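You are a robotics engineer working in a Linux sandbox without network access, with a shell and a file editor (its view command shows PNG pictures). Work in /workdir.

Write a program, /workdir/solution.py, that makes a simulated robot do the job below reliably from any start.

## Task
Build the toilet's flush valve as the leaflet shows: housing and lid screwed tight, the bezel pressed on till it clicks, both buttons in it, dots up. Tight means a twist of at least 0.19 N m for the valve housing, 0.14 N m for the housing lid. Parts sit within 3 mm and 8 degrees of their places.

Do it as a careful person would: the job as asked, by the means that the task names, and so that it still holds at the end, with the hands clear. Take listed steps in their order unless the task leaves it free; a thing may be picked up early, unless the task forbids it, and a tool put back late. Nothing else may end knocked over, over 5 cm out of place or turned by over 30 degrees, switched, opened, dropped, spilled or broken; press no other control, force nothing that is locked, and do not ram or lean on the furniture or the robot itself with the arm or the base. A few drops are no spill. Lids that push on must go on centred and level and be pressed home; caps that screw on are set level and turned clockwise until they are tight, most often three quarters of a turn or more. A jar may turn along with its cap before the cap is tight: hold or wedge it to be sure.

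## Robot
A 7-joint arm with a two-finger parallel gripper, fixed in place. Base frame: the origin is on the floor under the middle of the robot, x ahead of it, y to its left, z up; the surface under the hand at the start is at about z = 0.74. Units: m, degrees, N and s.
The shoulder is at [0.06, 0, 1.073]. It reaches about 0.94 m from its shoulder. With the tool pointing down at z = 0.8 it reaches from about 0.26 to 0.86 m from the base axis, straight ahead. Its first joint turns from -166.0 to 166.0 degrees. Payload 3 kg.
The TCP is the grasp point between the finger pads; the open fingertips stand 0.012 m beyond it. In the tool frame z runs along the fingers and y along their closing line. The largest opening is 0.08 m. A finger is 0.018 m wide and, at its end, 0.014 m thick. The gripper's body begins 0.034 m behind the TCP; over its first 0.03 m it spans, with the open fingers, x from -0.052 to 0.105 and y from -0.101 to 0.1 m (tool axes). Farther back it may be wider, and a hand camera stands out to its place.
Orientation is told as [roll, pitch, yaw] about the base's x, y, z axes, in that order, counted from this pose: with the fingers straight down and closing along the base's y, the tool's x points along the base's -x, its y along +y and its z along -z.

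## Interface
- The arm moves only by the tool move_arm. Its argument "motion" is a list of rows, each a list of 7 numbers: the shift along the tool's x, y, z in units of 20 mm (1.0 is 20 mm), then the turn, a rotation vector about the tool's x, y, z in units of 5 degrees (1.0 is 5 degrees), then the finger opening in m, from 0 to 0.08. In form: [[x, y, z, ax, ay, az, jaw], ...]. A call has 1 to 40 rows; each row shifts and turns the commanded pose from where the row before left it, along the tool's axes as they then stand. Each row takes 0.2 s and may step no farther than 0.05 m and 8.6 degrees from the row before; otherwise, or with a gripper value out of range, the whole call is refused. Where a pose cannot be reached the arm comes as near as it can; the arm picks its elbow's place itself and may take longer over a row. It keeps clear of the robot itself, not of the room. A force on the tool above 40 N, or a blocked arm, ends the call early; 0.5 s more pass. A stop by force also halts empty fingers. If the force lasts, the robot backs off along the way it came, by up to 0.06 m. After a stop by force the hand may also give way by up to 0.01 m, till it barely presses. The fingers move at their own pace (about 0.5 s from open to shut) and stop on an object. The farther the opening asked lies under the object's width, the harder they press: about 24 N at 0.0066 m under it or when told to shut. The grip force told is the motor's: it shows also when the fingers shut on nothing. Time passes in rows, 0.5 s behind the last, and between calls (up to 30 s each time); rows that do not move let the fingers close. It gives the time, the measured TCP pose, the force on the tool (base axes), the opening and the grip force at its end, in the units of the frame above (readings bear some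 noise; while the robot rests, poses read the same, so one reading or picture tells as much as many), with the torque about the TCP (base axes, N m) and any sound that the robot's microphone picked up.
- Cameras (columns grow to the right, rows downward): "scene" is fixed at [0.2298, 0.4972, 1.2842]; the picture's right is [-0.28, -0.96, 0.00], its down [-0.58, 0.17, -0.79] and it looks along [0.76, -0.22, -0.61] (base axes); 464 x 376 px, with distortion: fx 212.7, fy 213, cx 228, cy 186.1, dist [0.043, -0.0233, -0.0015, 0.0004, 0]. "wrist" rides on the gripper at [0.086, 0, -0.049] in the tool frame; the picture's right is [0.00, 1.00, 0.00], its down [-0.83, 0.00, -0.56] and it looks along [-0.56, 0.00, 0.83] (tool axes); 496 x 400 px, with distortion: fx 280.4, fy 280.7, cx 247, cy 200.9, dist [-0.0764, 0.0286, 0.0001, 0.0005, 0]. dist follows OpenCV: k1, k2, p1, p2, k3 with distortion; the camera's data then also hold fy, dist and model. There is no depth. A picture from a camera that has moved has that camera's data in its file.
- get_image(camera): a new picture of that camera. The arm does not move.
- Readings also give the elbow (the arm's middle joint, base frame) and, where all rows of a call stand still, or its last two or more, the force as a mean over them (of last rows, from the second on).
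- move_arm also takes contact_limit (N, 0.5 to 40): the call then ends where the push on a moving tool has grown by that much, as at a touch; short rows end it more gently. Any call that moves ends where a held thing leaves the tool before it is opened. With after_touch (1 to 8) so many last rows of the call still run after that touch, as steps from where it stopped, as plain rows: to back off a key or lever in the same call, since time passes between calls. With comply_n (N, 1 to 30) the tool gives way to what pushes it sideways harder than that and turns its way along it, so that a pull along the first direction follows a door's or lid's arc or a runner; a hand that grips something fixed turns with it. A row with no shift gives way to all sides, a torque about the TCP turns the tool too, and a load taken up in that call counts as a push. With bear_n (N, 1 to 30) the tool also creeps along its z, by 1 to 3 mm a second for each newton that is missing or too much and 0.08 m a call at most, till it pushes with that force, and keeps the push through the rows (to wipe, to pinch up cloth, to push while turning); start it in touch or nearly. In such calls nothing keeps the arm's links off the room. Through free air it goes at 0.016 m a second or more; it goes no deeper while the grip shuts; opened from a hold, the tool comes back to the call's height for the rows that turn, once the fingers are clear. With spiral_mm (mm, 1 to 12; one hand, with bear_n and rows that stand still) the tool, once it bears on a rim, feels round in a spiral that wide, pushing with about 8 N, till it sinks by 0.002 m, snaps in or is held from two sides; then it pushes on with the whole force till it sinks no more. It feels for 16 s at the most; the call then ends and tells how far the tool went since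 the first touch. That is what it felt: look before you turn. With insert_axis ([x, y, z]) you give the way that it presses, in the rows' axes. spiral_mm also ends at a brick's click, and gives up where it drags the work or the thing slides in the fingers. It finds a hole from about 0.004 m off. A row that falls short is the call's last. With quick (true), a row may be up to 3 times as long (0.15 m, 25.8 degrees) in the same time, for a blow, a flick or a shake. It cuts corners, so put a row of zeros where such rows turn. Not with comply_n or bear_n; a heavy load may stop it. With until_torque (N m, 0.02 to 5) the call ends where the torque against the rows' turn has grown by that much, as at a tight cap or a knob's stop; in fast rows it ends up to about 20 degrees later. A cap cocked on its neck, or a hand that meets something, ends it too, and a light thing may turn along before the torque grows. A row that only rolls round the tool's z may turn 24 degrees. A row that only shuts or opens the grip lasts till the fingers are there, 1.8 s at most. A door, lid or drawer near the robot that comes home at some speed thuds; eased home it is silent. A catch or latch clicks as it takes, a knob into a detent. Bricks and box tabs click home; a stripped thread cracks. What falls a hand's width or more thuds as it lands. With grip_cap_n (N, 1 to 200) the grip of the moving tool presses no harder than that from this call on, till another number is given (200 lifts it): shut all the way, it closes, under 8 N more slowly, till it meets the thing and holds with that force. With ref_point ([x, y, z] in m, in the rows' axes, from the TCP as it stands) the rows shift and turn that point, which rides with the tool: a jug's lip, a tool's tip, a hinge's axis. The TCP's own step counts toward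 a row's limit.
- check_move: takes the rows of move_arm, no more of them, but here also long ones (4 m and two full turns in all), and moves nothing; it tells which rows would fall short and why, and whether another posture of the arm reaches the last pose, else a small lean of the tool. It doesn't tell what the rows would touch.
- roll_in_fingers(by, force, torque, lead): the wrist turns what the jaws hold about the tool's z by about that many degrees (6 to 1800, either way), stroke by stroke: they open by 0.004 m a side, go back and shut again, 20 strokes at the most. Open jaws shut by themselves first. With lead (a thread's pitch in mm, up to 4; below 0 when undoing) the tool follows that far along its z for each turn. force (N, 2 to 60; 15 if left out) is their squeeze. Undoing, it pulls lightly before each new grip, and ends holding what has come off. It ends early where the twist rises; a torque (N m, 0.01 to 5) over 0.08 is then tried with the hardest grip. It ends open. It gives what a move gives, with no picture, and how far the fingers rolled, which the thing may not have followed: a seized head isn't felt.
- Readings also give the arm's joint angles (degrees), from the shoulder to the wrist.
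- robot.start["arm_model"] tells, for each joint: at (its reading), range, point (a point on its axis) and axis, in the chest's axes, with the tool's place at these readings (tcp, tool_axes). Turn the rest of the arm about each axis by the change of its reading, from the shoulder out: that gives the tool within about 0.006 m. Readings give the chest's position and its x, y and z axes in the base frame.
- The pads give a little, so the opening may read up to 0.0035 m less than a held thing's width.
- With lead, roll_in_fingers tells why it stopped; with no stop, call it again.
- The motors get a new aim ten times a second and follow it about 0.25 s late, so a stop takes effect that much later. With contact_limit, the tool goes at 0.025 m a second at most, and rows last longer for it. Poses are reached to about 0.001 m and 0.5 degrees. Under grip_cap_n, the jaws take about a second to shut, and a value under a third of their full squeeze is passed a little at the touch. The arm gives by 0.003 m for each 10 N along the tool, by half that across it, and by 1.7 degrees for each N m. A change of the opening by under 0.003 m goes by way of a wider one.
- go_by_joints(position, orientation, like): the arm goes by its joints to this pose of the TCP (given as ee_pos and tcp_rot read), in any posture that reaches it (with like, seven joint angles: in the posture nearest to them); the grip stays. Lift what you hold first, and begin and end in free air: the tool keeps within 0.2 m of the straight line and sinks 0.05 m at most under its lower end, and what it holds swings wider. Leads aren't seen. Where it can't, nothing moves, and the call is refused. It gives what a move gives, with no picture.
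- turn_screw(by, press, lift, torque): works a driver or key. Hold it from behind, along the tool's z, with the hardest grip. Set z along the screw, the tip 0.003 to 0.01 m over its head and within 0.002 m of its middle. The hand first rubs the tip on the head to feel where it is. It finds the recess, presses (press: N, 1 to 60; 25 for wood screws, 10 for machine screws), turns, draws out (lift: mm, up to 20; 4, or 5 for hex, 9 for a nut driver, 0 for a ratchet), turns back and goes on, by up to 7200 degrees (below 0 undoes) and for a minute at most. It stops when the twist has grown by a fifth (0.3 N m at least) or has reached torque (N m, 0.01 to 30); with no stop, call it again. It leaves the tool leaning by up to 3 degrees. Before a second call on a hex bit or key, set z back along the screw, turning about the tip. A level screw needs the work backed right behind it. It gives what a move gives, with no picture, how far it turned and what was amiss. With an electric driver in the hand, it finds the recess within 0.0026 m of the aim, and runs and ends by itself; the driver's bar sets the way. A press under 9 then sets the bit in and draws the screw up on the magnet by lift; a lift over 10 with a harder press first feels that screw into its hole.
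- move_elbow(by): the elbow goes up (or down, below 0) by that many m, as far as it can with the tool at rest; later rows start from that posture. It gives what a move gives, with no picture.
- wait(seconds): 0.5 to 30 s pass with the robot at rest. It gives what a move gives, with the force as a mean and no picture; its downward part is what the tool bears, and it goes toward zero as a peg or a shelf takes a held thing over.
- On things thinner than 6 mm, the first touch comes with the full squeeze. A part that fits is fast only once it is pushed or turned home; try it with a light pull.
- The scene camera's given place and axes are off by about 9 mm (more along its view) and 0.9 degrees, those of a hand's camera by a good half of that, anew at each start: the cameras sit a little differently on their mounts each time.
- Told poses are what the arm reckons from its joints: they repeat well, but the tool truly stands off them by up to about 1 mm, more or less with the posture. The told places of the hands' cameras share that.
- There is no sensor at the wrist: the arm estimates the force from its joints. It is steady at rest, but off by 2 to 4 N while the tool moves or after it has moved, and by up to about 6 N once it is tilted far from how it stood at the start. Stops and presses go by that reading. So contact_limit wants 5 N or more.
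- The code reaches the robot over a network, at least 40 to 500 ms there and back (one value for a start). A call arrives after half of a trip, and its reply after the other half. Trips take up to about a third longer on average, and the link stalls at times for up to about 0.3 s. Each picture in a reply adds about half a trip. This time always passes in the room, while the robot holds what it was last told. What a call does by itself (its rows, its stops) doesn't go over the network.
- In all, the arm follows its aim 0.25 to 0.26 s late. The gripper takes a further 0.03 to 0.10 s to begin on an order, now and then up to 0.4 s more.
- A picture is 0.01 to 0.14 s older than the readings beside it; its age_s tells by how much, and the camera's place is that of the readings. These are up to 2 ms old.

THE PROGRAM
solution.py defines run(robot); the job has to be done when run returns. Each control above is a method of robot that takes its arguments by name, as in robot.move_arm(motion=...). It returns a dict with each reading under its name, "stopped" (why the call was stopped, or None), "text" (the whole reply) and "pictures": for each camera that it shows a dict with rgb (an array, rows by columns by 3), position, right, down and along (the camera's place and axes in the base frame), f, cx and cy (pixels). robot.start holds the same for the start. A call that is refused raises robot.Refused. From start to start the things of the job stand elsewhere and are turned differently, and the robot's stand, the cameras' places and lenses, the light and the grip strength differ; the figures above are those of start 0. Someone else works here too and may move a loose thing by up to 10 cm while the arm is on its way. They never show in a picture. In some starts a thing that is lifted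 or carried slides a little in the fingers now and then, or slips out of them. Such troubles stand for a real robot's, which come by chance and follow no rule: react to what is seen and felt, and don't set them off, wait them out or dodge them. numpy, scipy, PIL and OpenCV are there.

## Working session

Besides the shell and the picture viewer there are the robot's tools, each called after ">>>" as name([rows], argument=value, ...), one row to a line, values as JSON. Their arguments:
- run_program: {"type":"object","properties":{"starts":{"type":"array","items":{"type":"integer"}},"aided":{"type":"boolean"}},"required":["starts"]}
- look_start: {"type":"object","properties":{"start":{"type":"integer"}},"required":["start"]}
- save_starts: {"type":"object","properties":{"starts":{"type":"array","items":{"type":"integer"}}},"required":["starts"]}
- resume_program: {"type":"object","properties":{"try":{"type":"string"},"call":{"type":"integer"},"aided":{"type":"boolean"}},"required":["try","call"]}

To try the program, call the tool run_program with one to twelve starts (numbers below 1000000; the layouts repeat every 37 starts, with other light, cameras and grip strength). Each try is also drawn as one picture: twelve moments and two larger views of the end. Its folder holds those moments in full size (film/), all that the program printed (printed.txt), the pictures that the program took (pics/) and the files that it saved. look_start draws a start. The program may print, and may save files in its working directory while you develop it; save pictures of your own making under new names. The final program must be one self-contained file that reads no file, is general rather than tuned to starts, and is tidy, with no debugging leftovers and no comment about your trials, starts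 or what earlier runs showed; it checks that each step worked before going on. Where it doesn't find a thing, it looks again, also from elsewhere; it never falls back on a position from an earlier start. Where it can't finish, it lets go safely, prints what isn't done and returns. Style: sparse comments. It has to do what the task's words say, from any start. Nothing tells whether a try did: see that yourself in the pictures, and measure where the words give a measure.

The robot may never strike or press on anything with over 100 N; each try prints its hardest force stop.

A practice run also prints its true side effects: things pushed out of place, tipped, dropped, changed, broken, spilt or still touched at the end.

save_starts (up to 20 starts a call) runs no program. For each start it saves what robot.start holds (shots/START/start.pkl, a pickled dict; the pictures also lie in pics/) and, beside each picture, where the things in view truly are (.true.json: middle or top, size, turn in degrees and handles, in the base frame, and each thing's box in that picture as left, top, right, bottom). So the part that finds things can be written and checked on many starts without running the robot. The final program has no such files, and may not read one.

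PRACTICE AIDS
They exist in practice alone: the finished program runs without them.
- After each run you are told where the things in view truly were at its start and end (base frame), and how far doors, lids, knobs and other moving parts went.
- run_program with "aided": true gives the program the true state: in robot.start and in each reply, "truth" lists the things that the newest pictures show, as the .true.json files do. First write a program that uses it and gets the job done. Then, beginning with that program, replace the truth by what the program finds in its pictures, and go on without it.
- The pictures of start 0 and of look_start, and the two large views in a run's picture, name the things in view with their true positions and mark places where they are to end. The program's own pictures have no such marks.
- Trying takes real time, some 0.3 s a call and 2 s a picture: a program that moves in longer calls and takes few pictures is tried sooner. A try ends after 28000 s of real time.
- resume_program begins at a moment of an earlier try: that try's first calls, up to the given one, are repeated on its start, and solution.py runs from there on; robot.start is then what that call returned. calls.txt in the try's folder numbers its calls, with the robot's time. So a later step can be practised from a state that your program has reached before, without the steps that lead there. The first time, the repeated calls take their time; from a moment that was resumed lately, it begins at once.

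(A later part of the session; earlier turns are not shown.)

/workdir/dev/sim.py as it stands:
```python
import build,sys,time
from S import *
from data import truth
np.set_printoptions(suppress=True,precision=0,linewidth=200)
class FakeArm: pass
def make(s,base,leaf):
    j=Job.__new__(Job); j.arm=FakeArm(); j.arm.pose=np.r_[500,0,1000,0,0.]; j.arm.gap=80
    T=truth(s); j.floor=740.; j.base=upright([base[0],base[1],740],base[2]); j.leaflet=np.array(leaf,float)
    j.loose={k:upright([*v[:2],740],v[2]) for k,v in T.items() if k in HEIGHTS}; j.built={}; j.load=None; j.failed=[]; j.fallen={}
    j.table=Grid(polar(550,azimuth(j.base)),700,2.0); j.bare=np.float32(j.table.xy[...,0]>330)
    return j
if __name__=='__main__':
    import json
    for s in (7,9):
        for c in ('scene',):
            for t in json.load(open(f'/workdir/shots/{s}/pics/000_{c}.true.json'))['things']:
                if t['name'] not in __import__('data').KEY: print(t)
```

```bash
cd /workdir; ls; ls src dev; wc -l src/*.py; ps aux | grep kin.py | head; grep -c . /tmp/kjm.txt /tmp/kmd.txt; grep FAIL /tmp/kjm.txt /tmp/kmd.txt | head -20
```

```text
dev
pics
runs
shots
solution.py
src
src_v1
start0
view
dev:
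S.py
build.py
cal0.py
data.py
ed.py
exp_rest.py
f1.py
f2.py
f3.py
f4.py
f5.py
f6.py
f7.py
fits.py
fk.py
g1.py
g2.py
g3.py
g4.py
g5.py
g6.py
g7.py
g8.py
g9.py
h1.py
j1.py
k1.py
k2.py
kin.py
lay.py
layouts.pkl
lg.sh
lib0.py
mount0.npy
ms.py
sheet.py
sim.py
surv.py
t1.py
t2.py
t3.py
t4.py
t5.py
t6.py
t7.py
tq.py
tune.py
tune2.py
vis.py
x_env.py
x_hand.py
x_log.py
x_post.py
x_survey.py
x_tip.py

src:
a_head.py
b_view.py
c_calib.py
d_shapes.py
e_fit.py
f_find.py
g_arm.py
h_plan.py
i_bench.py
j_job.py
k_run.py
   76 src/a_head.py
  106 src/b_view.py
   63 src/c_calib.py
  190 src/d_shapes.py
   97 src/e_fit.py
  166 src/f_find.py
  105 src/g_arm.py
  132 src/h_plan.py
  229 src/i_bench.py
  276 src/j_job.py
  147 src/k_run.py
 1587 total
agent     6234  0.0  0.0   4320  2664 ?        S    13:56   0:00 grep kin.py
/tmp/kjm.txt:5
/tmp/kmd.txt:56
/tmp/kmd.txt:4 0 FAIL the large is out of reach [545. 220. 764. 289.  90.   0.] base[601. 250.] leaf[836. 236.   3.] small(r)-25 moved bezel[694. 521.] drop large[-52. -42.  12.][289.  90.] room11 32s
/tmp/kmd.txt:16 0 FAIL the lid is out of reach [872. 249. 740.   0.   0.  67.] base[700. 200.] leaf[908. 276.   5.] blue30 green-25 moved housing[851. 220.] housing-15 drop lid[172.  49.   0.][0. 0.] room13 47s
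```

```bash
cd /workdir; cat src/a_head.py src/b_view.py src/c_calib.py src/d_shapes.py
```

```text
"""Builds the toilet's flush valve on its base plate, as the leaflet shows.

Lengths are in mm and angles in degrees. A tool pose is [x, y, z, yaw, tilt],
the tilt being a turn about the line along which the fingers close.
"""
from collections import namedtuple
from contextlib import suppress
from itertools import islice, product

import cv2
import numpy as np
from scipy.optimize import least_squares
from scipy.spatial.transform import Rotation

TABLE = 740.0
SHOULDER = np.array([60.0, 0.0, 1073.0])
UPPER_ARM, FOREARM, ELBOW_CRANK = 326.6, 392.8, 0.215
WRIST_BACK, WRIST_ASIDE = 207.0, 88.0
YAW_RANGE = (-112.0, 202.0)
CAMERA_AT = np.array([86.1, 0.0, -49.2])
CAMERA_AXES = np.array([[0, 1, 0], [-0.8269, 0, -0.5623], [-0.5623, 0, 0.8269]]).T
OPEN = 80.0
UP = np.array([0.0, 0.0, 1.0])


class Trouble(Exception):
    """A step did not work out."""


class Lost(Trouble):
    """A part is nowhere to be seen."""


def turn(axis, degrees):
    c, s = np.cos(np.radians(degrees)), np.sin(np.radians(degrees))
    return np.array({"x": [[1, 0, 0], [0, c, -s], [0, s, c]],
                     "y": [[c, 0, s], [0, 1, 0], [-s, 0, c]],
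                     "z": [[c, -s, 0], [s, c, 0], [0, 0, 1]]}[axis])


def tool_axes(yaw, tilt):
    return turn("z", yaw) @ turn("y", tilt) @ np.diag([-1.0, 1.0, -1.0])


def unit(v):
    return v / (np.linalg.norm(v, axis=-1, keepdims=True) + 1e-12)


def wrap(degrees):
    return (degrees + 180.0) % 360.0 - 180.0


def heading(v):
    return np.degrees(np.arctan2(v[1], v[0]))


def towards(degrees):
    return turn("z", degrees)[:, 0]


def azimuth(point):
    return heading(point[:2] - SHOULDER[:2])


def polar(radius, degrees):
    return np.r_[SHOULDER[:2], TABLE] + radius * towards(degrees)


def blur(image, sigma):
    return cv2.GaussianBlur(image, (0, 0), sigma)


def sample(image, uv):
    flat = uv.reshape(-1, uv.shape[-2], 2).astype(np.float32)
    got = cv2.remap(image, flat, None, cv2.INTER_LINEAR)
    return got.reshape(uv.shape[:-1] + image.shape[2:])


class View:
    """One picture; mount is the shared correction to the told camera pose."""

    def __init__(self, picture, mount=None, gap=None):
        self.rgb = picture["rgb"].astype(np.float32)
        self.mount = np.zeros(6) if mount is None else mount
        self.told_at = 1000 * np.array(picture["position"], float)
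        self.told_axes = np.array([picture[k] for k in ("right", "down", "along")], float).T
        self.focal = np.array([picture["f"], picture.get("fy", picture["f"])])
        self.centre = np.array([picture["cx"], picture["cy"]])
        self.dist = np.array(picture.get("dist", np.zeros(5)), float)
        self.tool = Rotation.from_matrix(self.told_axes @ CAMERA_AXES.T).as_matrix()
        self.tcp = self.told_at - self.tool @ CAMERA_AT
        self.gap = gap
        self.frame = np.zeros(self.rgb.shape[:2], np.float32)
        self.frame[4:-3, 3:-3] = 1
        self.clear = self.clear_of_fingers(3.0)
        self.unexplained = np.ones_like(self.frame)
        self.smooth = blur(self.rgb, 0.6)
        log = np.log(self.smooth + 6)
        self.tones = np.dstack([log.mean(2), log[..., 0] - log[..., 2],
                                log[..., 1] - (log[..., 0] + log[..., 2]) / 2])

    def pose(self, mount=None):
        mount = self.mount if mount is None else mount
        return (self.told_at + self.told_axes @ mount[:3],
                self.told_axes @ Rotation.from_rotvec(np.radians(mount[3:6])).as_matrix())

    def project(self, points):
        eye, axes = self.pose()
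        seen = (points - eye) @ axes
        depth = np.maximum(seen[..., 2], 1.0)
        x, y = seen[..., 0] / depth, seen[..., 1] / depth
        k1, k2, p1, p2, k3 = self.dist
        r = np.minimum(x * x + y * y, 2.5)
        gain = 1 + r * (k1 + r * (k2 + r * k3))
        bent = [x * gain + 2 * p1 * x * y + p2 * (r + 2 * x * x),
                y * gain + 2 * p2 * x * y + p1 * (r + 2 * y * y)]
        return np.clip(np.stack(bent, -1) * self.focal + self.centre, -9999, 9999)

    def clear_of_fingers(self, margin):
        mask = self.frame.copy()
        outline = [(-1, 13), (15, 13), (32, -36), (5, -36), (-1, -9)]
        for side in (-1, 1) if self.gap is not None else ():
            corners = [(x, side * (self.gap / 2 + y + margin * np.sign(y - 6)), z + margin * np.sign(z))
                       for x in (-10 - margin, 10 + margin) for y, z in outline]
            uv = self.project(self.tcp + np.array(corners) @ self.tool.T)
            cv2.fillConvexPoly(mask, cv2.convexHull(np.int32(uv)), 0)
        return mask

    def covered(self, points):
        mask = cv2.fillConvexPoly(np.zeros_like(self.frame), cv2.convexHull(np.int32(self.project(points))), 1)
        return cv2.dilate(mask, np.ones((5, 5)))


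class Grid:
    """A square of level plane onto which pictures are flattened."""

    def __init__(self, middle, half, step):
        line = np.arange(-half, half + step / 2, step)
        self.xy = np.stack(np.meshgrid(middle[0] + line, middle[1] + line), -1)
        self.step = step

    def within(self, middle, radius):
        return np.linalg.norm(self.xy - middle[:2], axis=-1) < radius

    def pixels(self, view, z):
        size = len(self.xy)
        sparse = cv2.resize(self.xy, (size // 4, size // 4))
        return cv2.resize(view.project(np.dstack([sparse, np.full(sparse.shape[:2], z)])), (size, size))

    def ring_mean(self, image, inner, outer):
        n = int(outer / self.step + 1)
        radius = np.hypot(*np.mgrid[-n:n + 1, -n:n + 1]) * self.step
        kernel = np.clip((outer - radius) / self.step + 0.5, 0, 1)
        if inner > 0:
            kernel -= np.clip((inner - radius) / self.step + 0.5, 0, 1)
        return cv2.filter2D(image, -1, np.float32(kernel / kernel.sum()))

    def peaks(self, score, count, apart):
        score, found = score.copy(), []
        for _ in range(count):
            index = np.unravel_index(score.argmax(), score.shape)
            found.append((float(score[index]), self.xy[index]))
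            score[self.within(self.xy[index], apart)] = -np.inf
        return found


def base_candidates(view):
    """Places that look like a dark disc on a pale plate amid wood."""
    grid = Grid(SHOULDER, 900, 4.0)
    uv = grid.pixels(view, TABLE + 16)
    light, warmth, _ = np.moveaxis(sample(view.tones, uv), -1, 0)
    clear = sample(view.clear, uv)

    def mean(image, inner, outer):
        return grid.ring_mean(image * clear, inner, outer) / (grid.ring_mean(clear, inner, outer) + 1e-3)

    plate = mean(light, 48, 62)
    uneven = np.sqrt(np.maximum(mean(light * light, 48, 62) - plate ** 2, 0))
    contrast = plate - mean(light, 12, 38) - uneven
    wood = mean(warmth, 95, 125) - np.maximum(mean(warmth, 48, 62), mean(warmth, 12, 38))
    score = np.clip(contrast, 0, 1) * np.clip(wood / 0.2, 0, 1) * (grid.ring_mean(clear, 0, 62) > 0.8)
    return grid.peaks(score * (grid.within(SHOULDER, 850) & ~grid.within(SHOULDER, 300)), 2, 80)


def wood_mask(view):
    chroma = view.tones[..., 1:]
    usual = np.median(chroma[:280][view.clear[:280] > 0], axis=0)
    return np.float32((np.abs(blur(chroma, 1.0) - usual) < (0.2, 0.07)).all(2)) * view.clear


def flattened_grain(view, grid, z):
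    uv = grid.pixels(view, z)
    light = sample(np.log(view.rgb.mean(2) + 6), uv)
    wood = cv2.morphologyEx(np.uint8(sample(wood_mask(view), uv) > 0.9), cv2.MORPH_CLOSE, np.ones((3, 3)))
    wood = np.float32(cv2.erode(wood, np.ones((5, 5))))
    grain = (blur(light, 1.0) - blur(light * wood, 5) / (blur(wood, 5) + 1e-3)) * wood
    grain /= np.sqrt(blur(grain * grain, 12)) + 0.005
    near = grid.within(view.told_at, 1.5 * (view.told_at[2] - z))
    return np.uint8(np.clip(128 + 40 * grain, 0, 255)), np.uint8(cv2.erode(wood, np.ones((31, 31))) * near)


def grain_matches(flats):
    matches = []
    for i, (first, first_ok) in enumerate(flats):
        for j, (second, second_ok) in enumerate(flats[:i]):
            spots = cv2.goodFeaturesToTrack(first, 80, 0.02, 15, mask=first_ok & second_ok, blockSize=15)
            if spots is None:
                continue
            moved, found, _ = cv2.calcOpticalFlowPyrLK(first, second, spots, None, winSize=(31, 31), maxLevel=2)
            for a, b in zip(spots[found > 0].tolist(), moved[found > 0].tolist()):
                if min(b) > 0 and max(b) < len(second) - 1:
                    patches = cv2.getRectSubPix(first, (31, 31), a), cv2.getRectSubPix(second, (31, 31), b)
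                    if cv2.matchTemplate(*patches, cv2.TM_CCOEFF_NORMED)[0, 0] > 0.62:
                        matches.append((i, j, *a, *b))
    return np.array(matches).reshape(-1, 6)


def calibrate(views, middle):
    """Corrects the views' shared mount so that they agree on the table's grain.

    Returns the table's height, or None if the pictures do not settle it.
    """
    mount, table, grid = views[0].mount, TABLE, Grid(middle, 300, 1.0)

    def poses(trial):
        return [np.array(part) for part in zip(*(view.pose(trial) for view in views))]

    for _ in range(3):
        matches = grain_matches([flattened_grain(view, grid, table) for view in views])
        if len(matches) < 60:
            return None
        which = matches[:, :2].astype(int)
        spots = np.dstack([matches[:, 2:].reshape(-1, 2, 2) + grid.xy[0, 0], np.full(which.shape, table)])
        eyes, axes = poses(mount)
        rays = np.einsum("nkji,nkj->nki", axes[which], spots - eyes[which])

        def misfit(x):
            eyes, axes = poses(x)
            way, eye = np.einsum("nkij,nkj->nki", axes[which], rays), eyes[which]
            hit = eye[..., :2] + way[..., :2] * (TABLE + x[6] - eye[..., 2:]) / way[..., 2:]
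            return np.r_[2 * (hit[:, 0] - hit[:, 1]).ravel(), x / (5, 5, 5, 0.6, 0.6, 0.6, 2)]

        solved = least_squares(misfit, np.r_[mount, table - TABLE], loss="cauchy")
        mount[:], table = solved.x[:6], TABLE + solved.x[6]
    return table if np.median(np.abs(solved.fun)) < 1.5 else None


def part_axes(pose):
    return turn("z", pose[3]) @ turn("y", pose[4]) @ turn("z", pose[5])


def upright(place, spin=0.0):
    return np.r_[place, 0.0, 0.0, spin]


def placed(points, pose):
    return pose[:3] + points @ part_axes(pose).T


def circle(radius, count, middle=(0.0, 0.0)):
    angle = (np.arange(count) + 0.5) * 2 * np.pi / count
    return middle + radius * np.c_[np.cos(angle), np.sin(angle)]


def rectangle(x0, x1, y0, y1):
    return np.array([(x0, y0), (x1, y0), (x1, y1), (x0, y1)], float)


def outward(polygon):
    """Normals of a counter-clockwise polygon's sides."""
    return unit(np.roll(polygon, -1, 0) - polygon)[:, ::-1] * (1, -1)


def lifted(flat, z):
    return np.c_[flat, np.full(len(flat), z)]


class Turned:
    """A solid of revolution; the corners are (radius, height[, shows as a crease])."""

    def __init__(self, *corners):
        self.corners = np.array([corner[:2] for corner in corners], float)
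        self.crease = [len(corner) > 2 for corner in corners]
        self.normals = outward(self.corners)
        self.mask = np.zeros((500, 250), np.uint8)
        cv2.fillPoly(self.mask, [np.int32(4 * self.corners) + (0, 4)], 1)
        self.mask = cv2.erode(self.mask, np.ones((3, 3)))

    def inside(self, points):
        column = np.minimum(4 * np.hypot(points[..., 0], points[..., 1]) + 0.5, 249).astype(int)
        return self.mask[np.clip(4 * points[..., 2] + 4.5, 0, 499).astype(int), column] > 0

    def skin(self):
        sides = zip(self.corners, np.roll(self.corners, -1, 0), self.normals)
        rings = [ring for start, end, normal in sides if normal[0] > -0.5
                 for ring in np.linspace(start, end, int(np.linalg.norm(end - start) / 9) + 1, endpoint=False)]
        return np.concatenate([lifted(circle(radius, int(radius) + 2), z) for radius, z in rings])

    def edges(self, eye):
        for k, (radius, z) in enumerate(self.corners):
            if radius == 0:
                continue
            ring = circle(1, int(16 + 2 * radius))
            points = lifted(radius * ring, z)
            sight = np.c_[ring @ eye[:2] - radius, np.full(len(ring), eye[2] - z)]
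            before, after = self.normals[k - 1], self.normals[k]
            faces = (sight @ np.c_[before, after] > 0).sum(1)
            convex = before[0] * after[1] > before[1] * after[0]
            shown = (faces == 1) & convex | (faces == 2) & self.crease[k]
            yield points[shown], lifted(ring[:, ::-1] * (-1, 1), 0)[shown]
            top, span = self.corners[(k + 1) % len(self.corners), 1], np.hypot(*eye[:2])
            for side in (-1, 1) if after[0] > 0.999 and span > 1.3 * radius else ():
                graze = radius * towards(heading(eye) + side * np.degrees(np.arccos(radius / span)))
                heights = np.arange(z + 2, top - 1, 2.5)
                yield graze + np.outer(heights, UP), np.tile(UP, (len(heights), 1))


class Prism:
    """An upright convex prism with chamfered ends; without height, a mere outline."""

    def __init__(self, outline, bottom, top, spacing=1.5, chamfer=0.0):
        self.bottom, self.top, self.chamfer = bottom, top, chamfer
        self.outline, self.normals = outline, outward(outline)
        closed = np.r_[outline, outline[:1]]
        length = np.r_[0, np.cumsum(np.linalg.norm(np.diff(closed, axis=0), axis=1))]
        steps = np.arange(spacing / 2, length[-1], spacing)
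        self.rim = np.c_[np.interp(steps, length, closed[:, 0]), np.interp(steps, length, closed[:, 1])]
        self.rim_normals = self.normals[np.searchsorted(length, steps) - 1]

    def inside(self, points):
        within = (points[..., 2] > self.bottom + 0.3) & (points[..., 2] < self.top - 0.3 - self.chamfer)
        limits = (self.outline * self.normals).sum(1) - 0.3
        within[within] = (points[within][:, :2] @ self.normals.T < limits).all(1)
        return within

    def skin(self):
        rings = np.r_[self.rim[::3], self.rim[::6] / 2]
        return np.concatenate([lifted(rings, z) for z in np.linspace(self.bottom, self.top, 4)])

    def edges(self, eye):
        cut, tangents = self.chamfer, lifted(self.rim_normals[:, ::-1] * (-1, 1), 0)
        facing = ((eye[:2] - self.rim) * self.rim_normals).sum(1)
        upper, lower = facing > self.top - eye[2], facing > eye[2] - self.bottom
        rims = [(0, self.top - cut, upper), (cut, self.top, ~upper),
                (0, self.bottom + cut, (facing > 0) & ~lower), (cut, self.bottom, lower)]
        for inset, z, shown in rims if self.top > self.bottom else rims[:2]:
            yield lifted(self.rim - inset * self.rim_normals, z)[shown], tangents[shown]
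        front = ((eye[:2] - self.outline) * self.normals).sum(1) > 0
        heights = np.arange(self.bottom + 2, self.top - 1, 1.2)
        for corner in self.outline[front != np.roll(front, 1)]:
            yield np.r_[corner, 0] + np.outer(heights, UP), np.tile(UP, (len(heights), 1))


def sleeve(bore, radius, height, chamfer):
    return Turned((bore + chamfer, 0), (radius - chamfer, 0), (radius, chamfer), (radius, height - chamfer),
                  (radius - chamfer, height), (bore + chamfer, height), (bore, height - chamfer), (bore, chamfer))


def button(flat, half_width, dots):
    """A slice of the round button face, its origin midway between the dots."""
    side = np.sign(dots[0][0])
    arc = np.linspace(-1, 1, 17) * np.arcsin(half_width / 22.4)
    outline = side * np.r_[[(side * flat, -half_width)], 22.4 * np.c_[np.cos(arc), np.sin(arc)],
                           [(side * flat, half_width)]]
    middle = np.mean(dots, axis=0)
    marks = [Prism(circle(3.6, 24, dot - middle), 26, 26, 0.8) for dot in dots]
    return [Prism(outline - middle, 0, 26.2, chamfer=1.4)] + marks


SHAPES = {
    "base": [Turned((0, 11), (42, 11), (42, 16), (40, 16), (40, 21, 1), (34, 21), (34, 29.5, 1), (28.5, 29.5, 1),
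                    (28.5, 20), (20, 20), (20, 30, 1), (15.75, 30, 1), (15.75, 20), (5, 20), (5, 83), (3.5, 85), (0, 85))],
    "plate": [Prism(rectangle(-65, 65, -65, 65), 0, 11.5, 5)]
             + [Prism(rectangle(-12.5, 12.5, y, y + 24), 2, 2, 3) for y in (-85, 61)],
    "washer": [sleeve(5.5, 21.5, 8, 0.6)],
    "tube": [Turned((6, 0), (20, 0), (20, 4.4), (10.5, 4.4), (10.5, 86.5), (8.9, 88.2), (6, 88.2))],
    "blue": [sleeve(11, 21.5, 30, 1.5)],
    "green": [sleeve(11, 19.5, 20, 1.5)],
    "housing": [Turned((22.5, 0), (27.4, 0), (27.4, 12), (28, 12), (28, 80.4), (25.5, 80.4, 1), (25.5, 91.6, 1),
                       (22.5, 91.6, 1), (22.5, 80.3, 1))],
    "lid": [Turned((26, 0), (28.8, 0), (29.5, 0.7), (29.5, 14.6), (27.9, 16.2), (16, 16.2), (16, 32.7, 1),
                   (15, 33.7), (10, 33.7, 1), (10, 12), (26, 12))],
    "bezel": [Turned((16, 0), (20.6, 0), (20.6, 16), (27, 18), (27, 32.8, 1), (26, 33.8), (24.2, 33.8),
                     (23.2, 32.6, 1), (23.2, 18.3), (0, 18.3), (0, 14), (16, 14)),
              Prism(rectangle(-6.5, -3.6, -22.5, 22.5), 18.3, 31.5)],
    "small": button(-7.3, 18.5, [(-14.9, 0.0)]),
    "large": button(-2.7, 21.1, [(9.8, -5.5), (9.8, 5.5)]),
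}
RADIUS = dict(washer=21.5, tube=20, blue=21.5, green=19.5, housing=28, lid=29.5, bezel=27, small=21, large=25)
HEIGHT = dict(washer=8, tube=88, blue=30, green=20, housing=92, lid=34, bezel=34, small=26, large=26)
# Along the bezel's x: a button's origin from the bezel's middle, and its flat ends from that origin.
BUTTONS = dict(small=(-14.9, 4.9), large=(9.8, -7.4))
ORIENTED = ("bezel", *BUTTONS)
PLATE = 11.5
SKIN = {name: solids[0].skin() for name, solids in SHAPES.items()}
# The tilts at which each part may come to rest after a fall, and where along its axis it is then gripped.
TIPPED = dict(washer={90: 4}, tube={96.6: 73}, blue={90: 21}, green={90: 15}, housing={90: 80, 180: 12},
              lid={90: 12, 125: 12, 180: 10}, bezel={70: 26, 90: 26, 180: 24},
              small={90: 20, -90: 20, 180: 6}, large={90: 20, -90: 20, 180: 6})
# From how far off upright each part, let go, still comes to stand.
STEADY = dict(washer=45, tube=9, blue=27, green=30, housing=12, lid=42, bezel=22, small=11, large=20)


def nearest_rest(name, pose):
    return min((0, *TIPPED[name]), key=lambda tilt: abs(wrap(tilt - pose[4])))


def is_tipped(pose):
    return abs(wrap(pose[4])) > 6


def middle_of(name, pose):
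    return placed(HEIGHT[name] / 2 * UP, pose)


def bottom_of(name, pose):
    return placed(SKIN[name], pose)[:, 2].min()


def resting(name, place, yaw, tilt, spin=0.0):
    """The pose of a part that touches the place's level with its middle over the place."""
    if tilt == 0:
        return upright(place, yaw + spin)
    pose = np.r_[0.0, 0.0, 0.0, yaw, tilt, spin]
    pose[:3] = place - np.r_[middle_of(name, pose)[:2], bottom_of(name, pose)]
    return pose


def told_from(yaw, name, pose):
    """The pose nearest to the given one that tilts only along that yaw."""
    axes = turn("z", -yaw) @ part_axes(pose)
    tilt = np.degrees(np.arctan2(axes[0, 2], axes[2, 2]))
    told = np.r_[pose[:3], yaw, tilt, heading(turn("y", -tilt) @ axes[:, 0])]
    told[:3] += middle_of(name, pose) - middle_of(name, told)
    return told
```

```bash
cd /workdir; cat src/e_fit.py src/f_find.py src/g_arm.py
```

```text
def behind_fingers(view, points):
    x, y, z = np.moveaxis((points - view.tcp) @ view.tool, -1, 0)
    out = np.abs(y) - view.gap / 2
    return (np.abs(x) < 11) & (z < 13.5) & (out > np.clip(-9 - z, 0, 30) / 4 - 0.5) & (out < 20 - z / 3)


def in_sight(view, points, things):
    rays = points[:, None] + unit(view.pose()[0] - points)[:, None] * np.geomspace(1.2, 170, 46)[:, None]
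    hidden = behind_fingers(view, rays).any(1) | (sample(view.frame, view.project(points)[None])[0] < 1)
    for name, pose in things:
        local = (rays - pose[:3]) @ part_axes(pose)
        for solid in SHAPES[name]:
            hidden |= solid.inside(local).any(1)
    return ~hidden


def visible_edges(view, names, pose, others):
    """Edge points and tangents, in their own frame, that the view can see of the named shapes."""
    eye, axes = view.pose()[0], part_axes(pose)
    pieces = [edge for name in names for solid in SHAPES[name] for edge in solid.edges((eye - pose[:3]) @ axes)]
    points, tangents = (np.concatenate(column) for column in zip(*pieces))
    shown = in_sight(view, placed(points, pose), [(name, pose) for name in names] + list(others))
    return points[shown], tangents[shown]


def discount(view, names, pose, others):
    """Keeps the edges of a known thing from counting as evidence for anything else."""
    points, tangents = visible_edges(view, names, pose, others)
    strokes = view.project(placed(np.stack([points - 3 * tangents, points + 3 * tangents], 1), pose))
    cv2.polylines(view.unexplained, np.int32(strokes.round()), False, 0, 5)


def edge_evidence(view, points, tangents, pose, steps, reach):
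    """How edge-like the picture is across each edge point, and how each step moves that point."""
    def pixels(local, trial):
        return view.project(placed(local, trial))

    uv = pixels(points, pose)
    along = unit(pixels(points + 0.2 * tangents, pose) - uv)
    across = along[:, ::-1] * (1, -1)
    spots = uv[:, None] + np.arange(-reach, reach + 0.1, 0.5)[:, None] * across[:, None]
    colour = sum(sample(view.smooth, spots + shift * along[:, None]) for shift in (-1.2, 0, 1.2)) / 3
    slope = np.linalg.norm(np.gradient(colour, 0.5, axis=1), axis=2) * sample(view.unexplained, spots)
    scale = 0.08 * (colour.mean((1, 2))[:, None] + 40)
    moves = np.array([((pixels(points, pose + 0.1 * step) - uv) * across).sum(1) / 0.1 for step in steps]).T
    return slope / scale, moves


def nearest_peaks(slope, expected):
    """For each row the offset (pixels) and weight of the likeliest edge near the expected one."""
    middle, left, right = slope[:, 1:-1], slope[:, :-2], slope[:, 2:]
    offsets = (np.arange(middle.shape[1]) - (middle.shape[1] - 1) / 2) / 2
    offsets = offsets + np.clip((left - right) / (left + right - 2 * middle - 1e-6), -1, 1) / 4
    weight = middle ** 2 / (1 + middle ** 2) * (middle >= left) * (middle > right)
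    best = (weight * np.exp(-((offsets - expected[:, None]) / 1.5) ** 2)).argmax(1)
    rows = np.arange(len(slope))
    return offsets[rows, best], weight[rows, best]


def fit(names, pose, views, slack, others=(), search=(), pivot=0.0):
    """Lays the shapes' edges on those in the pictures; returns the pose and the share of edges matched.

    slack is how far the pose may be off (along and across its yaw, up, and in its three angles, which turn
    about the height pivot on its axis), and search lists which of these to scan over that range first.
    """
    pose, slack, steps, total = np.array(pose, float), np.array(slack) + 1e-4, np.eye(6), np.zeros(6)
    steps[:3, :3] = turn("z", pose[3]).T
    steps[3, :3] = -np.radians(pivot) * np.cross(UP, part_axes(pose)[:, 2])
    steps[4, :3] = -np.radians(pivot) * turn("z", pose[3]) @ turn("y", pose[4])[:, 0]
    for scan in [search] * bool(search) + [()] * 3:
        edges = [(view, *visible_edges(view, names, pose + total @ steps, others)) for view in views]
        found = [edge_evidence(*edge, pose + total @ steps, steps, 40 if scan else 5)
                 for edge in edges if len(edge[1]) > 15]
        if not found:
            return pose, 0.0
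        slope, moves = (np.concatenate(column) for column in zip(*found))
        change = best_shift(slope, moves, slack, scan) if scan else np.zeros(6)
        for _ in range(0 if scan else 4):
            offset, weight = nearest_peaks(slope, moves @ change)
            weight = weight / (1 + ((offset - moves @ change) / 0.7) ** 2) ** 2
            change = np.linalg.solve(moves.T * weight @ moves + np.diag(slack ** -2),
                                     moves.T * weight @ offset - total / slack ** 2)
        total += change
    return pose + total @ steps, float(weight.mean())


def best_shift(slope, moves, slack, scan):
    few = slice(None, None, len(slope) // 400 + 1)
    strength, moves = slope[few] / (1 + slope[few]), moves[few]
    strength = strength - cv2.blur(strength, (15, 1))
    counts = np.clip(slack * np.abs(moves).mean(0) * 1.5, 2, 24 if len(scan) < 3 else 10).astype(int)
    lines = [np.linspace(-1, 1, 2 * counts[k] + 1) * slack[k] if k in scan else [0.0] for k in range(6)]
    shifts = np.stack(np.meshgrid(*lines), -1).reshape(-1, 6)
    columns = np.clip(2 * shifts @ moves.T + slope.shape[1] / 2, 0, slope.shape[1] - 1).astype(int)
    return shifts[strength[np.arange(len(strength)), columns].sum(1).argmax()]


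# Rings that each part fills: colour ("-" for any other), height, inner and outer radius, share expected.
LOOKS = {
    "washer": [("red", 8, 8, 19, 1), ("-red", 4, 27, 33, 1)],
    "tube": [("white", 88, 6.5, 10, 0.9), ("-white", 88, 0, 4, 0.9), ("white", 5, 12, 18, 0.8)],
    "blue": [("blue", 30, 13, 19, 1), ("blue", 3, 14, 19, 0.7), ("-blue", 15, 31, 37, 1)],
    "green": [("green", 20, 13, 18, 1), ("green", 3, 14, 17, 0.7), ("-green", 10, 27, 33, 1)],
    "housing": [("white", 92, 22.5, 26, 0.9), ("-white", 92, 0, 19, 0.6), ("grey", 45, 24, 27, 0.8),
                ("grey", 5, 22, 26, 0.8)],
    "lid": [("dark", 34, 0, 15, 0.9), ("dark", 15, 17, 28, 1), ("dark", 2, 17, 28, 1), ("-dark", 8, 37, 44, 1)],
    "bezel": [("grey", 33, 0, 26, 1), ("dark", 30, 0, 20, 0.3), ("-dark", 33, 24, 27, 0.9), ("-grey", 33, 31, 37, 0.9)],
    "small": [("green", 26, 0, 3, 0.6), ("-green", 26, 6, 12, 1), ("grey", 26, 5, 8, 0.5)],
    "large": [("blue", 26, 2, 9, 0.25), ("-blue", 26, 11, 20, 1), ("grey", 26, 9, 12, 0.7)],
}
COLOUR = dict(washer="red", tube="grey", blue="blue", green="green", housing="grey", lid="dark", bezel="grey",
              small="grey", large="grey")
# Coloured points that tell a part's top from its foot.
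MARKS = dict(small=("green", lifted(circle(1.5, 6), 26.2)),
             large=("blue", lifted(np.r_[circle(1.5, 3, (0, -5.5)), circle(1.5, 3, (0, 5.5))], 26.2)),
             housing=("white", lifted(circle(25.8, 24), 86)))
LEAFLET_WIDTH, LEAFLET_DEPTH, LEAFLET_HEIGHT, LEAFLET_LEAN = 420, 195, 265, 25


def ramp(value, low, high):
    return np.clip((value - low) / (high - low), 0, 1)


def colours(view, wood):
    """How much each pixel is of each colour, judged against the tones of the table's wood."""
    light, warmth, green = np.moveaxis(view.tones - np.float32(wood), -1, 0)
    found = {"red": ramp(-green, 0.15, 0.3) * ramp(warmth, 0.2, 0.45),
             "blue": ramp(-warmth, 0.55, 0.95), "green": ramp(green, 0.1, 0.3),
             "wood": ramp(np.abs(warmth), 0.22, 0.14) * ramp(np.abs(green), 0.1, 0.05)}
    found["grey"] = ramp(-warmth, 0.08, 0.22) * ramp(-warmth, 0.95, 0.65) * (1 - found["green"])
    found["white"] = found["grey"] * ramp(light, -0.1, 0.2)
    found["dark"] = found["grey"] * ramp(-light, 0.3, 0.6)
    return found


def likeness(name, views, wood, grid, floor):
    """For each place of the grid, how much it looks like the part standing at that height."""
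    total, count = 0, 0
    for view in views:
        painted, score, clear = colours(view, wood), 1, 1
        for colour, height, inner, outer, share in LOOKS[name] + [("wood", 0, RADIUS[name] + 5, RADIUS[name] + 15, 0.5)]:
            uv = grid.pixels(view, floor + height)
            image = 1 - painted[colour[1:]] if colour[0] == "-" else painted[colour]
            seen = grid.ring_mean(sample(view.clear, uv), inner, outer)
            filled = grid.ring_mean(sample(image * view.clear, uv), inner, outer) / (seen + 0.01) / share
            score, clear = score * np.minimum(filled, 0.9 + 0.1 * filled), np.minimum(clear, seen)
        weight = ramp(clear, 0.5, 0.9)
        total, count = total + weight * score, count + weight
    return total / (count + 0.2)


def nearest_views(views, place, count):
    showing = [view for view in views if sample(view.clear, view.project(place + np.outer([0, 30], UP))[None]).min() > 0]
    return sorted(showing, key=lambda view: np.linalg.norm(view.told_at - place))[:count]


def fit_standing(name, place, views, others=()):
    """The pose of a part that stands near the place, turned any way, and how well it fits."""
    pose, match = upright(place), 0.0
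    if name not in BUTTONS:
        pose, match = fit([name], pose, views, (9, 9, 0, 0, 0, 0), others, (0, 1))
    if name in ORIENTED:
        tries = [fit([name], upright(pose[:3], spin), views, (2, 2, 0, 0, 0, 12), others, (0, 1, 5))
                 for spin in range(0, 360, 24)]
        pose, match = max(tries, key=lambda found: found[1])
    return pose, match


def locate(name, views, wood, grid, floor, allowed):
    """The pose of the part if the views show it standing on the table, else None."""
    best, most = None, 0.16
    for score, xy in grid.peaks(likeness(name, views, wood, grid, floor) * allowed, 3, 25):
        if 0.7 * score > most:
            place = np.r_[xy, floor]
            pose, match = fit_standing(name, place, nearest_views(views, place, 3))
            if score * match > most and match > 0.25:
                best, most = pose, score * match
    return best


def traces(name, views, wood, grid, floor, known, plate):
    """Middles of the patches of the part's colour that no known thing accounts for, the largest first."""
    total, count = 0, 0
    for view in views:
        free = view.clear * (1 - np.max([view.covered(points) for points in known], axis=0))
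        own, pale = colours(view, wood)[COLOUR[name]] * free, view.covered(plate) * free > 0
        if pale.any():
            tones = view.tones[pale]
            own[pale] *= ramp(np.linalg.norm(tones - np.median(tones, axis=0), axis=1), 0.1, 0.25)
        uv = grid.pixels(view, floor + min(RADIUS[name], HEIGHT[name] / 2))
        total, count = total + sample(own, uv), count + sample(free, uv)
    share = blur(total / (count + 0.3), 3 / grid.step)
    _, _, stats, middles = cv2.connectedComponentsWithStats(np.uint8(share > 0.45))
    areas = stats[:, cv2.CC_STAT_AREA] * grid.step ** 2
    return [np.r_[grid.xy[0, 0] + grid.step * middles[k], floor] for k in np.argsort(-areas)
            if 80 < areas[k] < 4 * RADIUS[name] * (HEIGHT[name] + RADIUS[name])]


def mark_evidence(name, pose, views, painted, others):
    """Above zero where the part's marks show at its top, below zero where they show at its foot."""
    colour, points = MARKS[name]
    evidence = 0.0
    for sign, end in ((1, points), (-1, points * (1, 1, -1) + HEIGHT[name] * UP)):
        spots = placed(end, pose)
        shown = np.array([in_sight(view, spots, [(name, pose), *others]) for view in views])
        seen = np.array([sample(paint[colour], view.project(spots)[None])[0] for view, paint in zip(views, painted)])
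        evidence += sign * (seen[shown] - 0.25).sum() / (shown.sum() + 2)
    return evidence


def fit_fallen(name, places, views, wood, others):
    """The pose of a part at rest near one of the places, and how well it fits.

    Several places mean ground of several heights, on which the part may also lean.
    """
    painted, pivot = [colours(view, wood) for view in views], HEIGHT[name] / 2

    def rated(pose, slack, scan):
        pose, match = fit([name], pose, views, slack, others, scan, pivot)
        return match + (0.2 * mark_evidence(name, pose, views, painted, others) if name in MARKS else 0), match, pose

    def best(tries, count):
        return sorted(tries, key=lambda found: -found[0])[:count]

    tries = best([rated(resting(name, place, yaw, tilt), (max(8, HEIGHT[name] / 3), 8, 0, 10, 0, 0), (0, 1, 3))
                  for place in places for tilt in (0, *TIPPED[name])
                  for yaw in range(0, 360, 20 if tilt % 180 or name in ORIENTED else 360)], 6)
    tries = best(tries + [rated(pose, (3, 3, 0, 4, 0, 0), (0, 1)) for _, _, pose in tries], 6)
    if len(places) > 1:
        leaning = tries + [(0, 0, resting(name, places[0] + 6 * UP, yaw, tilt))
                           for yaw in range(0, 360, 45) for tilt in (15, 35) if HEIGHT[name] < 40]
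        for slack, scan in (((4, 4, 9, 5, 16, 0), (0, 2, 4)), ((5, 5, 2, 12, 4, 0), (0, 1, 3))) * 2:
            leaning = best([rated(pose, slack, scan) for _, _, pose in leaning], 8)
        tries = best(tries + [found for found in leaning if found[0] > 1.15 * tries[0][0]], 1)
    _, match, pose = tries[0]
    return (pose if is_tipped(pose) else upright(pose[:3], pose[3] + pose[5])), match


def seen_as(colour, views, wood, grid, floor):
    """For each view, how much each place of the grid is of the colour, and whether it shows at all."""
    pixels = [grid.pixels(view, floor) for view in views]
    return (np.array([sample(colours(view, wood)[colour] * view.clear, uv) for view, uv in zip(views, pixels)]),
            np.array([sample(view.clear, uv) for view, uv in zip(views, pixels)]))


def locate_leaflet(views, wood, base):
    """The middle of the leaflet's lower edge and the way that it leans: (x, y, heading)."""
    grid = Grid(base, 640, 4.0)
    bare, shown = seen_as("wood", views, wood, grid, base[2])
    bare, shown = bare.max(0), shown.max(0)
    paper = seen_as("white", views, wood, grid, base[2])[0].max(0) * (1 - bare)
    offsets = 4.0 * np.dstack(np.mgrid[-66:67, -66:67][::-1])
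    best = (0.9, None)
    for facing in np.arange(-80, 81, 2) + azimuth(base):
        back, aside = offsets @ towards(facing)[:2], np.abs(offsets @ towards(facing + 90)[:2]) - LEAFLET_WIDTH / 2
        face = (back > 0) & (back < 40) & (aside < 0)
        around = (back > -30) & (back < 40) & (aside < 40) & ~face
        score = cv2.filter2D(paper - bare, -1, np.float32(face / face.sum() - around / around.sum()))
        value, xy = grid.peaks(score * grid.within(base, 420), 1, 1)[0]
        best = max(best, (value, np.r_[xy, facing]), key=lambda entry: entry[0])
    return best[1]


class Arm:
    """Moves the tool, in the frame in which the hand camera's place is told."""

    def __init__(self, robot):
        self.robot = robot
        self.mount = np.zeros(6)
        self.offset = np.zeros(3)
        self.jaw = OPEN
        self.heard, self.idle_twists = [], []
        self.note(robot.start)
        self.sync()

    def note(self, reply):
        self.reply = reply
        self.gap = 1000 * reply["finger_gap"]
        self.heard += [line for line in reply.get("text", "").splitlines() if line.startswith("heard")]
        if self.jaw > 0:
            self.idle_twists.append(reply["torque"][2])
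        return reply

    def twist(self):
        """The torque about the vertical, less what it reads with the fingers open."""
        return self.reply["torque"][2] - np.median(self.idle_twists[-30:])

    def measured(self):
        return 1000 * np.array(self.reply["ee_pos"]) - self.offset

    def sync(self, position=None, axes=None):
        if position is None:
            position = self.measured()
            axes = Rotation.from_euler("xyz", self.reply["tcp_rot"], degrees=True).as_matrix() @ tool_axes(0, 0)
        rough = azimuth(position) - self.reply["joint angles"][6]
        yaw = rough + wrap(heading(axes[:, 1]) - 90 - rough)
        tilt = np.degrees(np.arctan2(-axes[:, 2] @ towards(yaw), -axes[2, 2]))
        self.pose, self.axes = np.r_[position, yaw, tilt], axes

    def rows(self, poses, speed):
        rows, pose, axes = [], self.pose, self.axes
        for goal in poses:
            span = goal - pose
            count = int(max(np.linalg.norm(span[:3]) / (0.2 * speed), np.hypot(*span[3:]) / 8) + 1)
            for k in range(1, count + 1):
                new = tool_axes(*(pose + span * k / count)[3:])
                spin = np.degrees(Rotation.from_matrix(axes.T @ new).as_rotvec())
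                parts = int(np.linalg.norm(spin) / 8.5 + 1)
                row = np.r_[span[:3] @ axes / 20 / count / parts, spin / 5 / parts, self.jaw / 1000]
                rows += [row.tolist()] * parts
                axes = new
            pose = goal
        return rows

    def move(self, *poses, speed=200, **options):
        """Goes through the poses; tells whether it got to the last one."""
        poses = [np.array(pose, float) for pose in poses]
        rows = self.rows(poses, speed)
        for first in range(0, len(rows), 40):
            reply = self.note(self.robot.move_arm(motion=rows[first:first + 40], **options))
            if reply["stopped"] or "out of reach" in reply["text"]:
                self.sync()
                if reply["stopped"] or first + 40 < len(rows):
                    return False
                return np.linalg.norm(self.pose - poses[-1]) < 3
        self.pose, self.axes = poses[-1], tool_axes(*poses[-1][3:])
        return True

    def raise_elbow(self):
        if arm_points(self.pose)[2][2] > 1000 * self.reply["elbow"][2] + 15:
            self.note(self.robot.move_elbow(by=0.3))

    def is_twisted(self):
        joints = self.reply["joint angles"]
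        return abs(joints[0] - azimuth(self.pose)) > 80 or abs(joints[4]) > 115 or "at its end" in self.reply["text"]

    def untwist(self):
        """Rises well over everything and returns to the posture of the start."""
        facing = float(azimuth(self.pose))
        home = polar(500, facing) + 430 * UP
        self.move(np.r_[self.pose[:2], max(self.pose[2], TABLE + 280), self.pose[3:]])
        self.move(np.r_[home, self.pose[3:]])
        if self.pose[2] > TABLE + 360:
            with suppress(self.robot.Refused):
                self.note(self.robot.go_by_joints(position=(home / 1000).tolist(), orientation=[0, 0, facing],
                                                  like=[facing, *self.robot.start["joint angles"][1:]]))
                self.sync()

    def stay(self, rows=1, **options):
        return self.note(self.robot.move_arm(motion=[[0.0] * 6 + [self.jaw / 1000]] * rows, **options))

    def grip(self, opening, cap=200):
        self.jaw = float(min(opening, OPEN))
        self.stay(3 if cap == 200 else 7, grip_cap_n=cap)

    def look(self):
        self.stay()
        view = View(self.robot.get_image(camera="wrist")["pictures"]["wrist"], self.mount, self.gap)
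        self.offset += self.measured() - view.tcp
        self.sync(view.tcp, view.tool)
        return view


def viewpoint(target, distance, yaw, tilt):
    """The tool pose from which the camera has the target in its middle."""
    return np.r_[target - tool_axes(yaw, tilt) @ (CAMERA_AT + distance * CAMERA_AXES[:, 2]), yaw, tilt]
```

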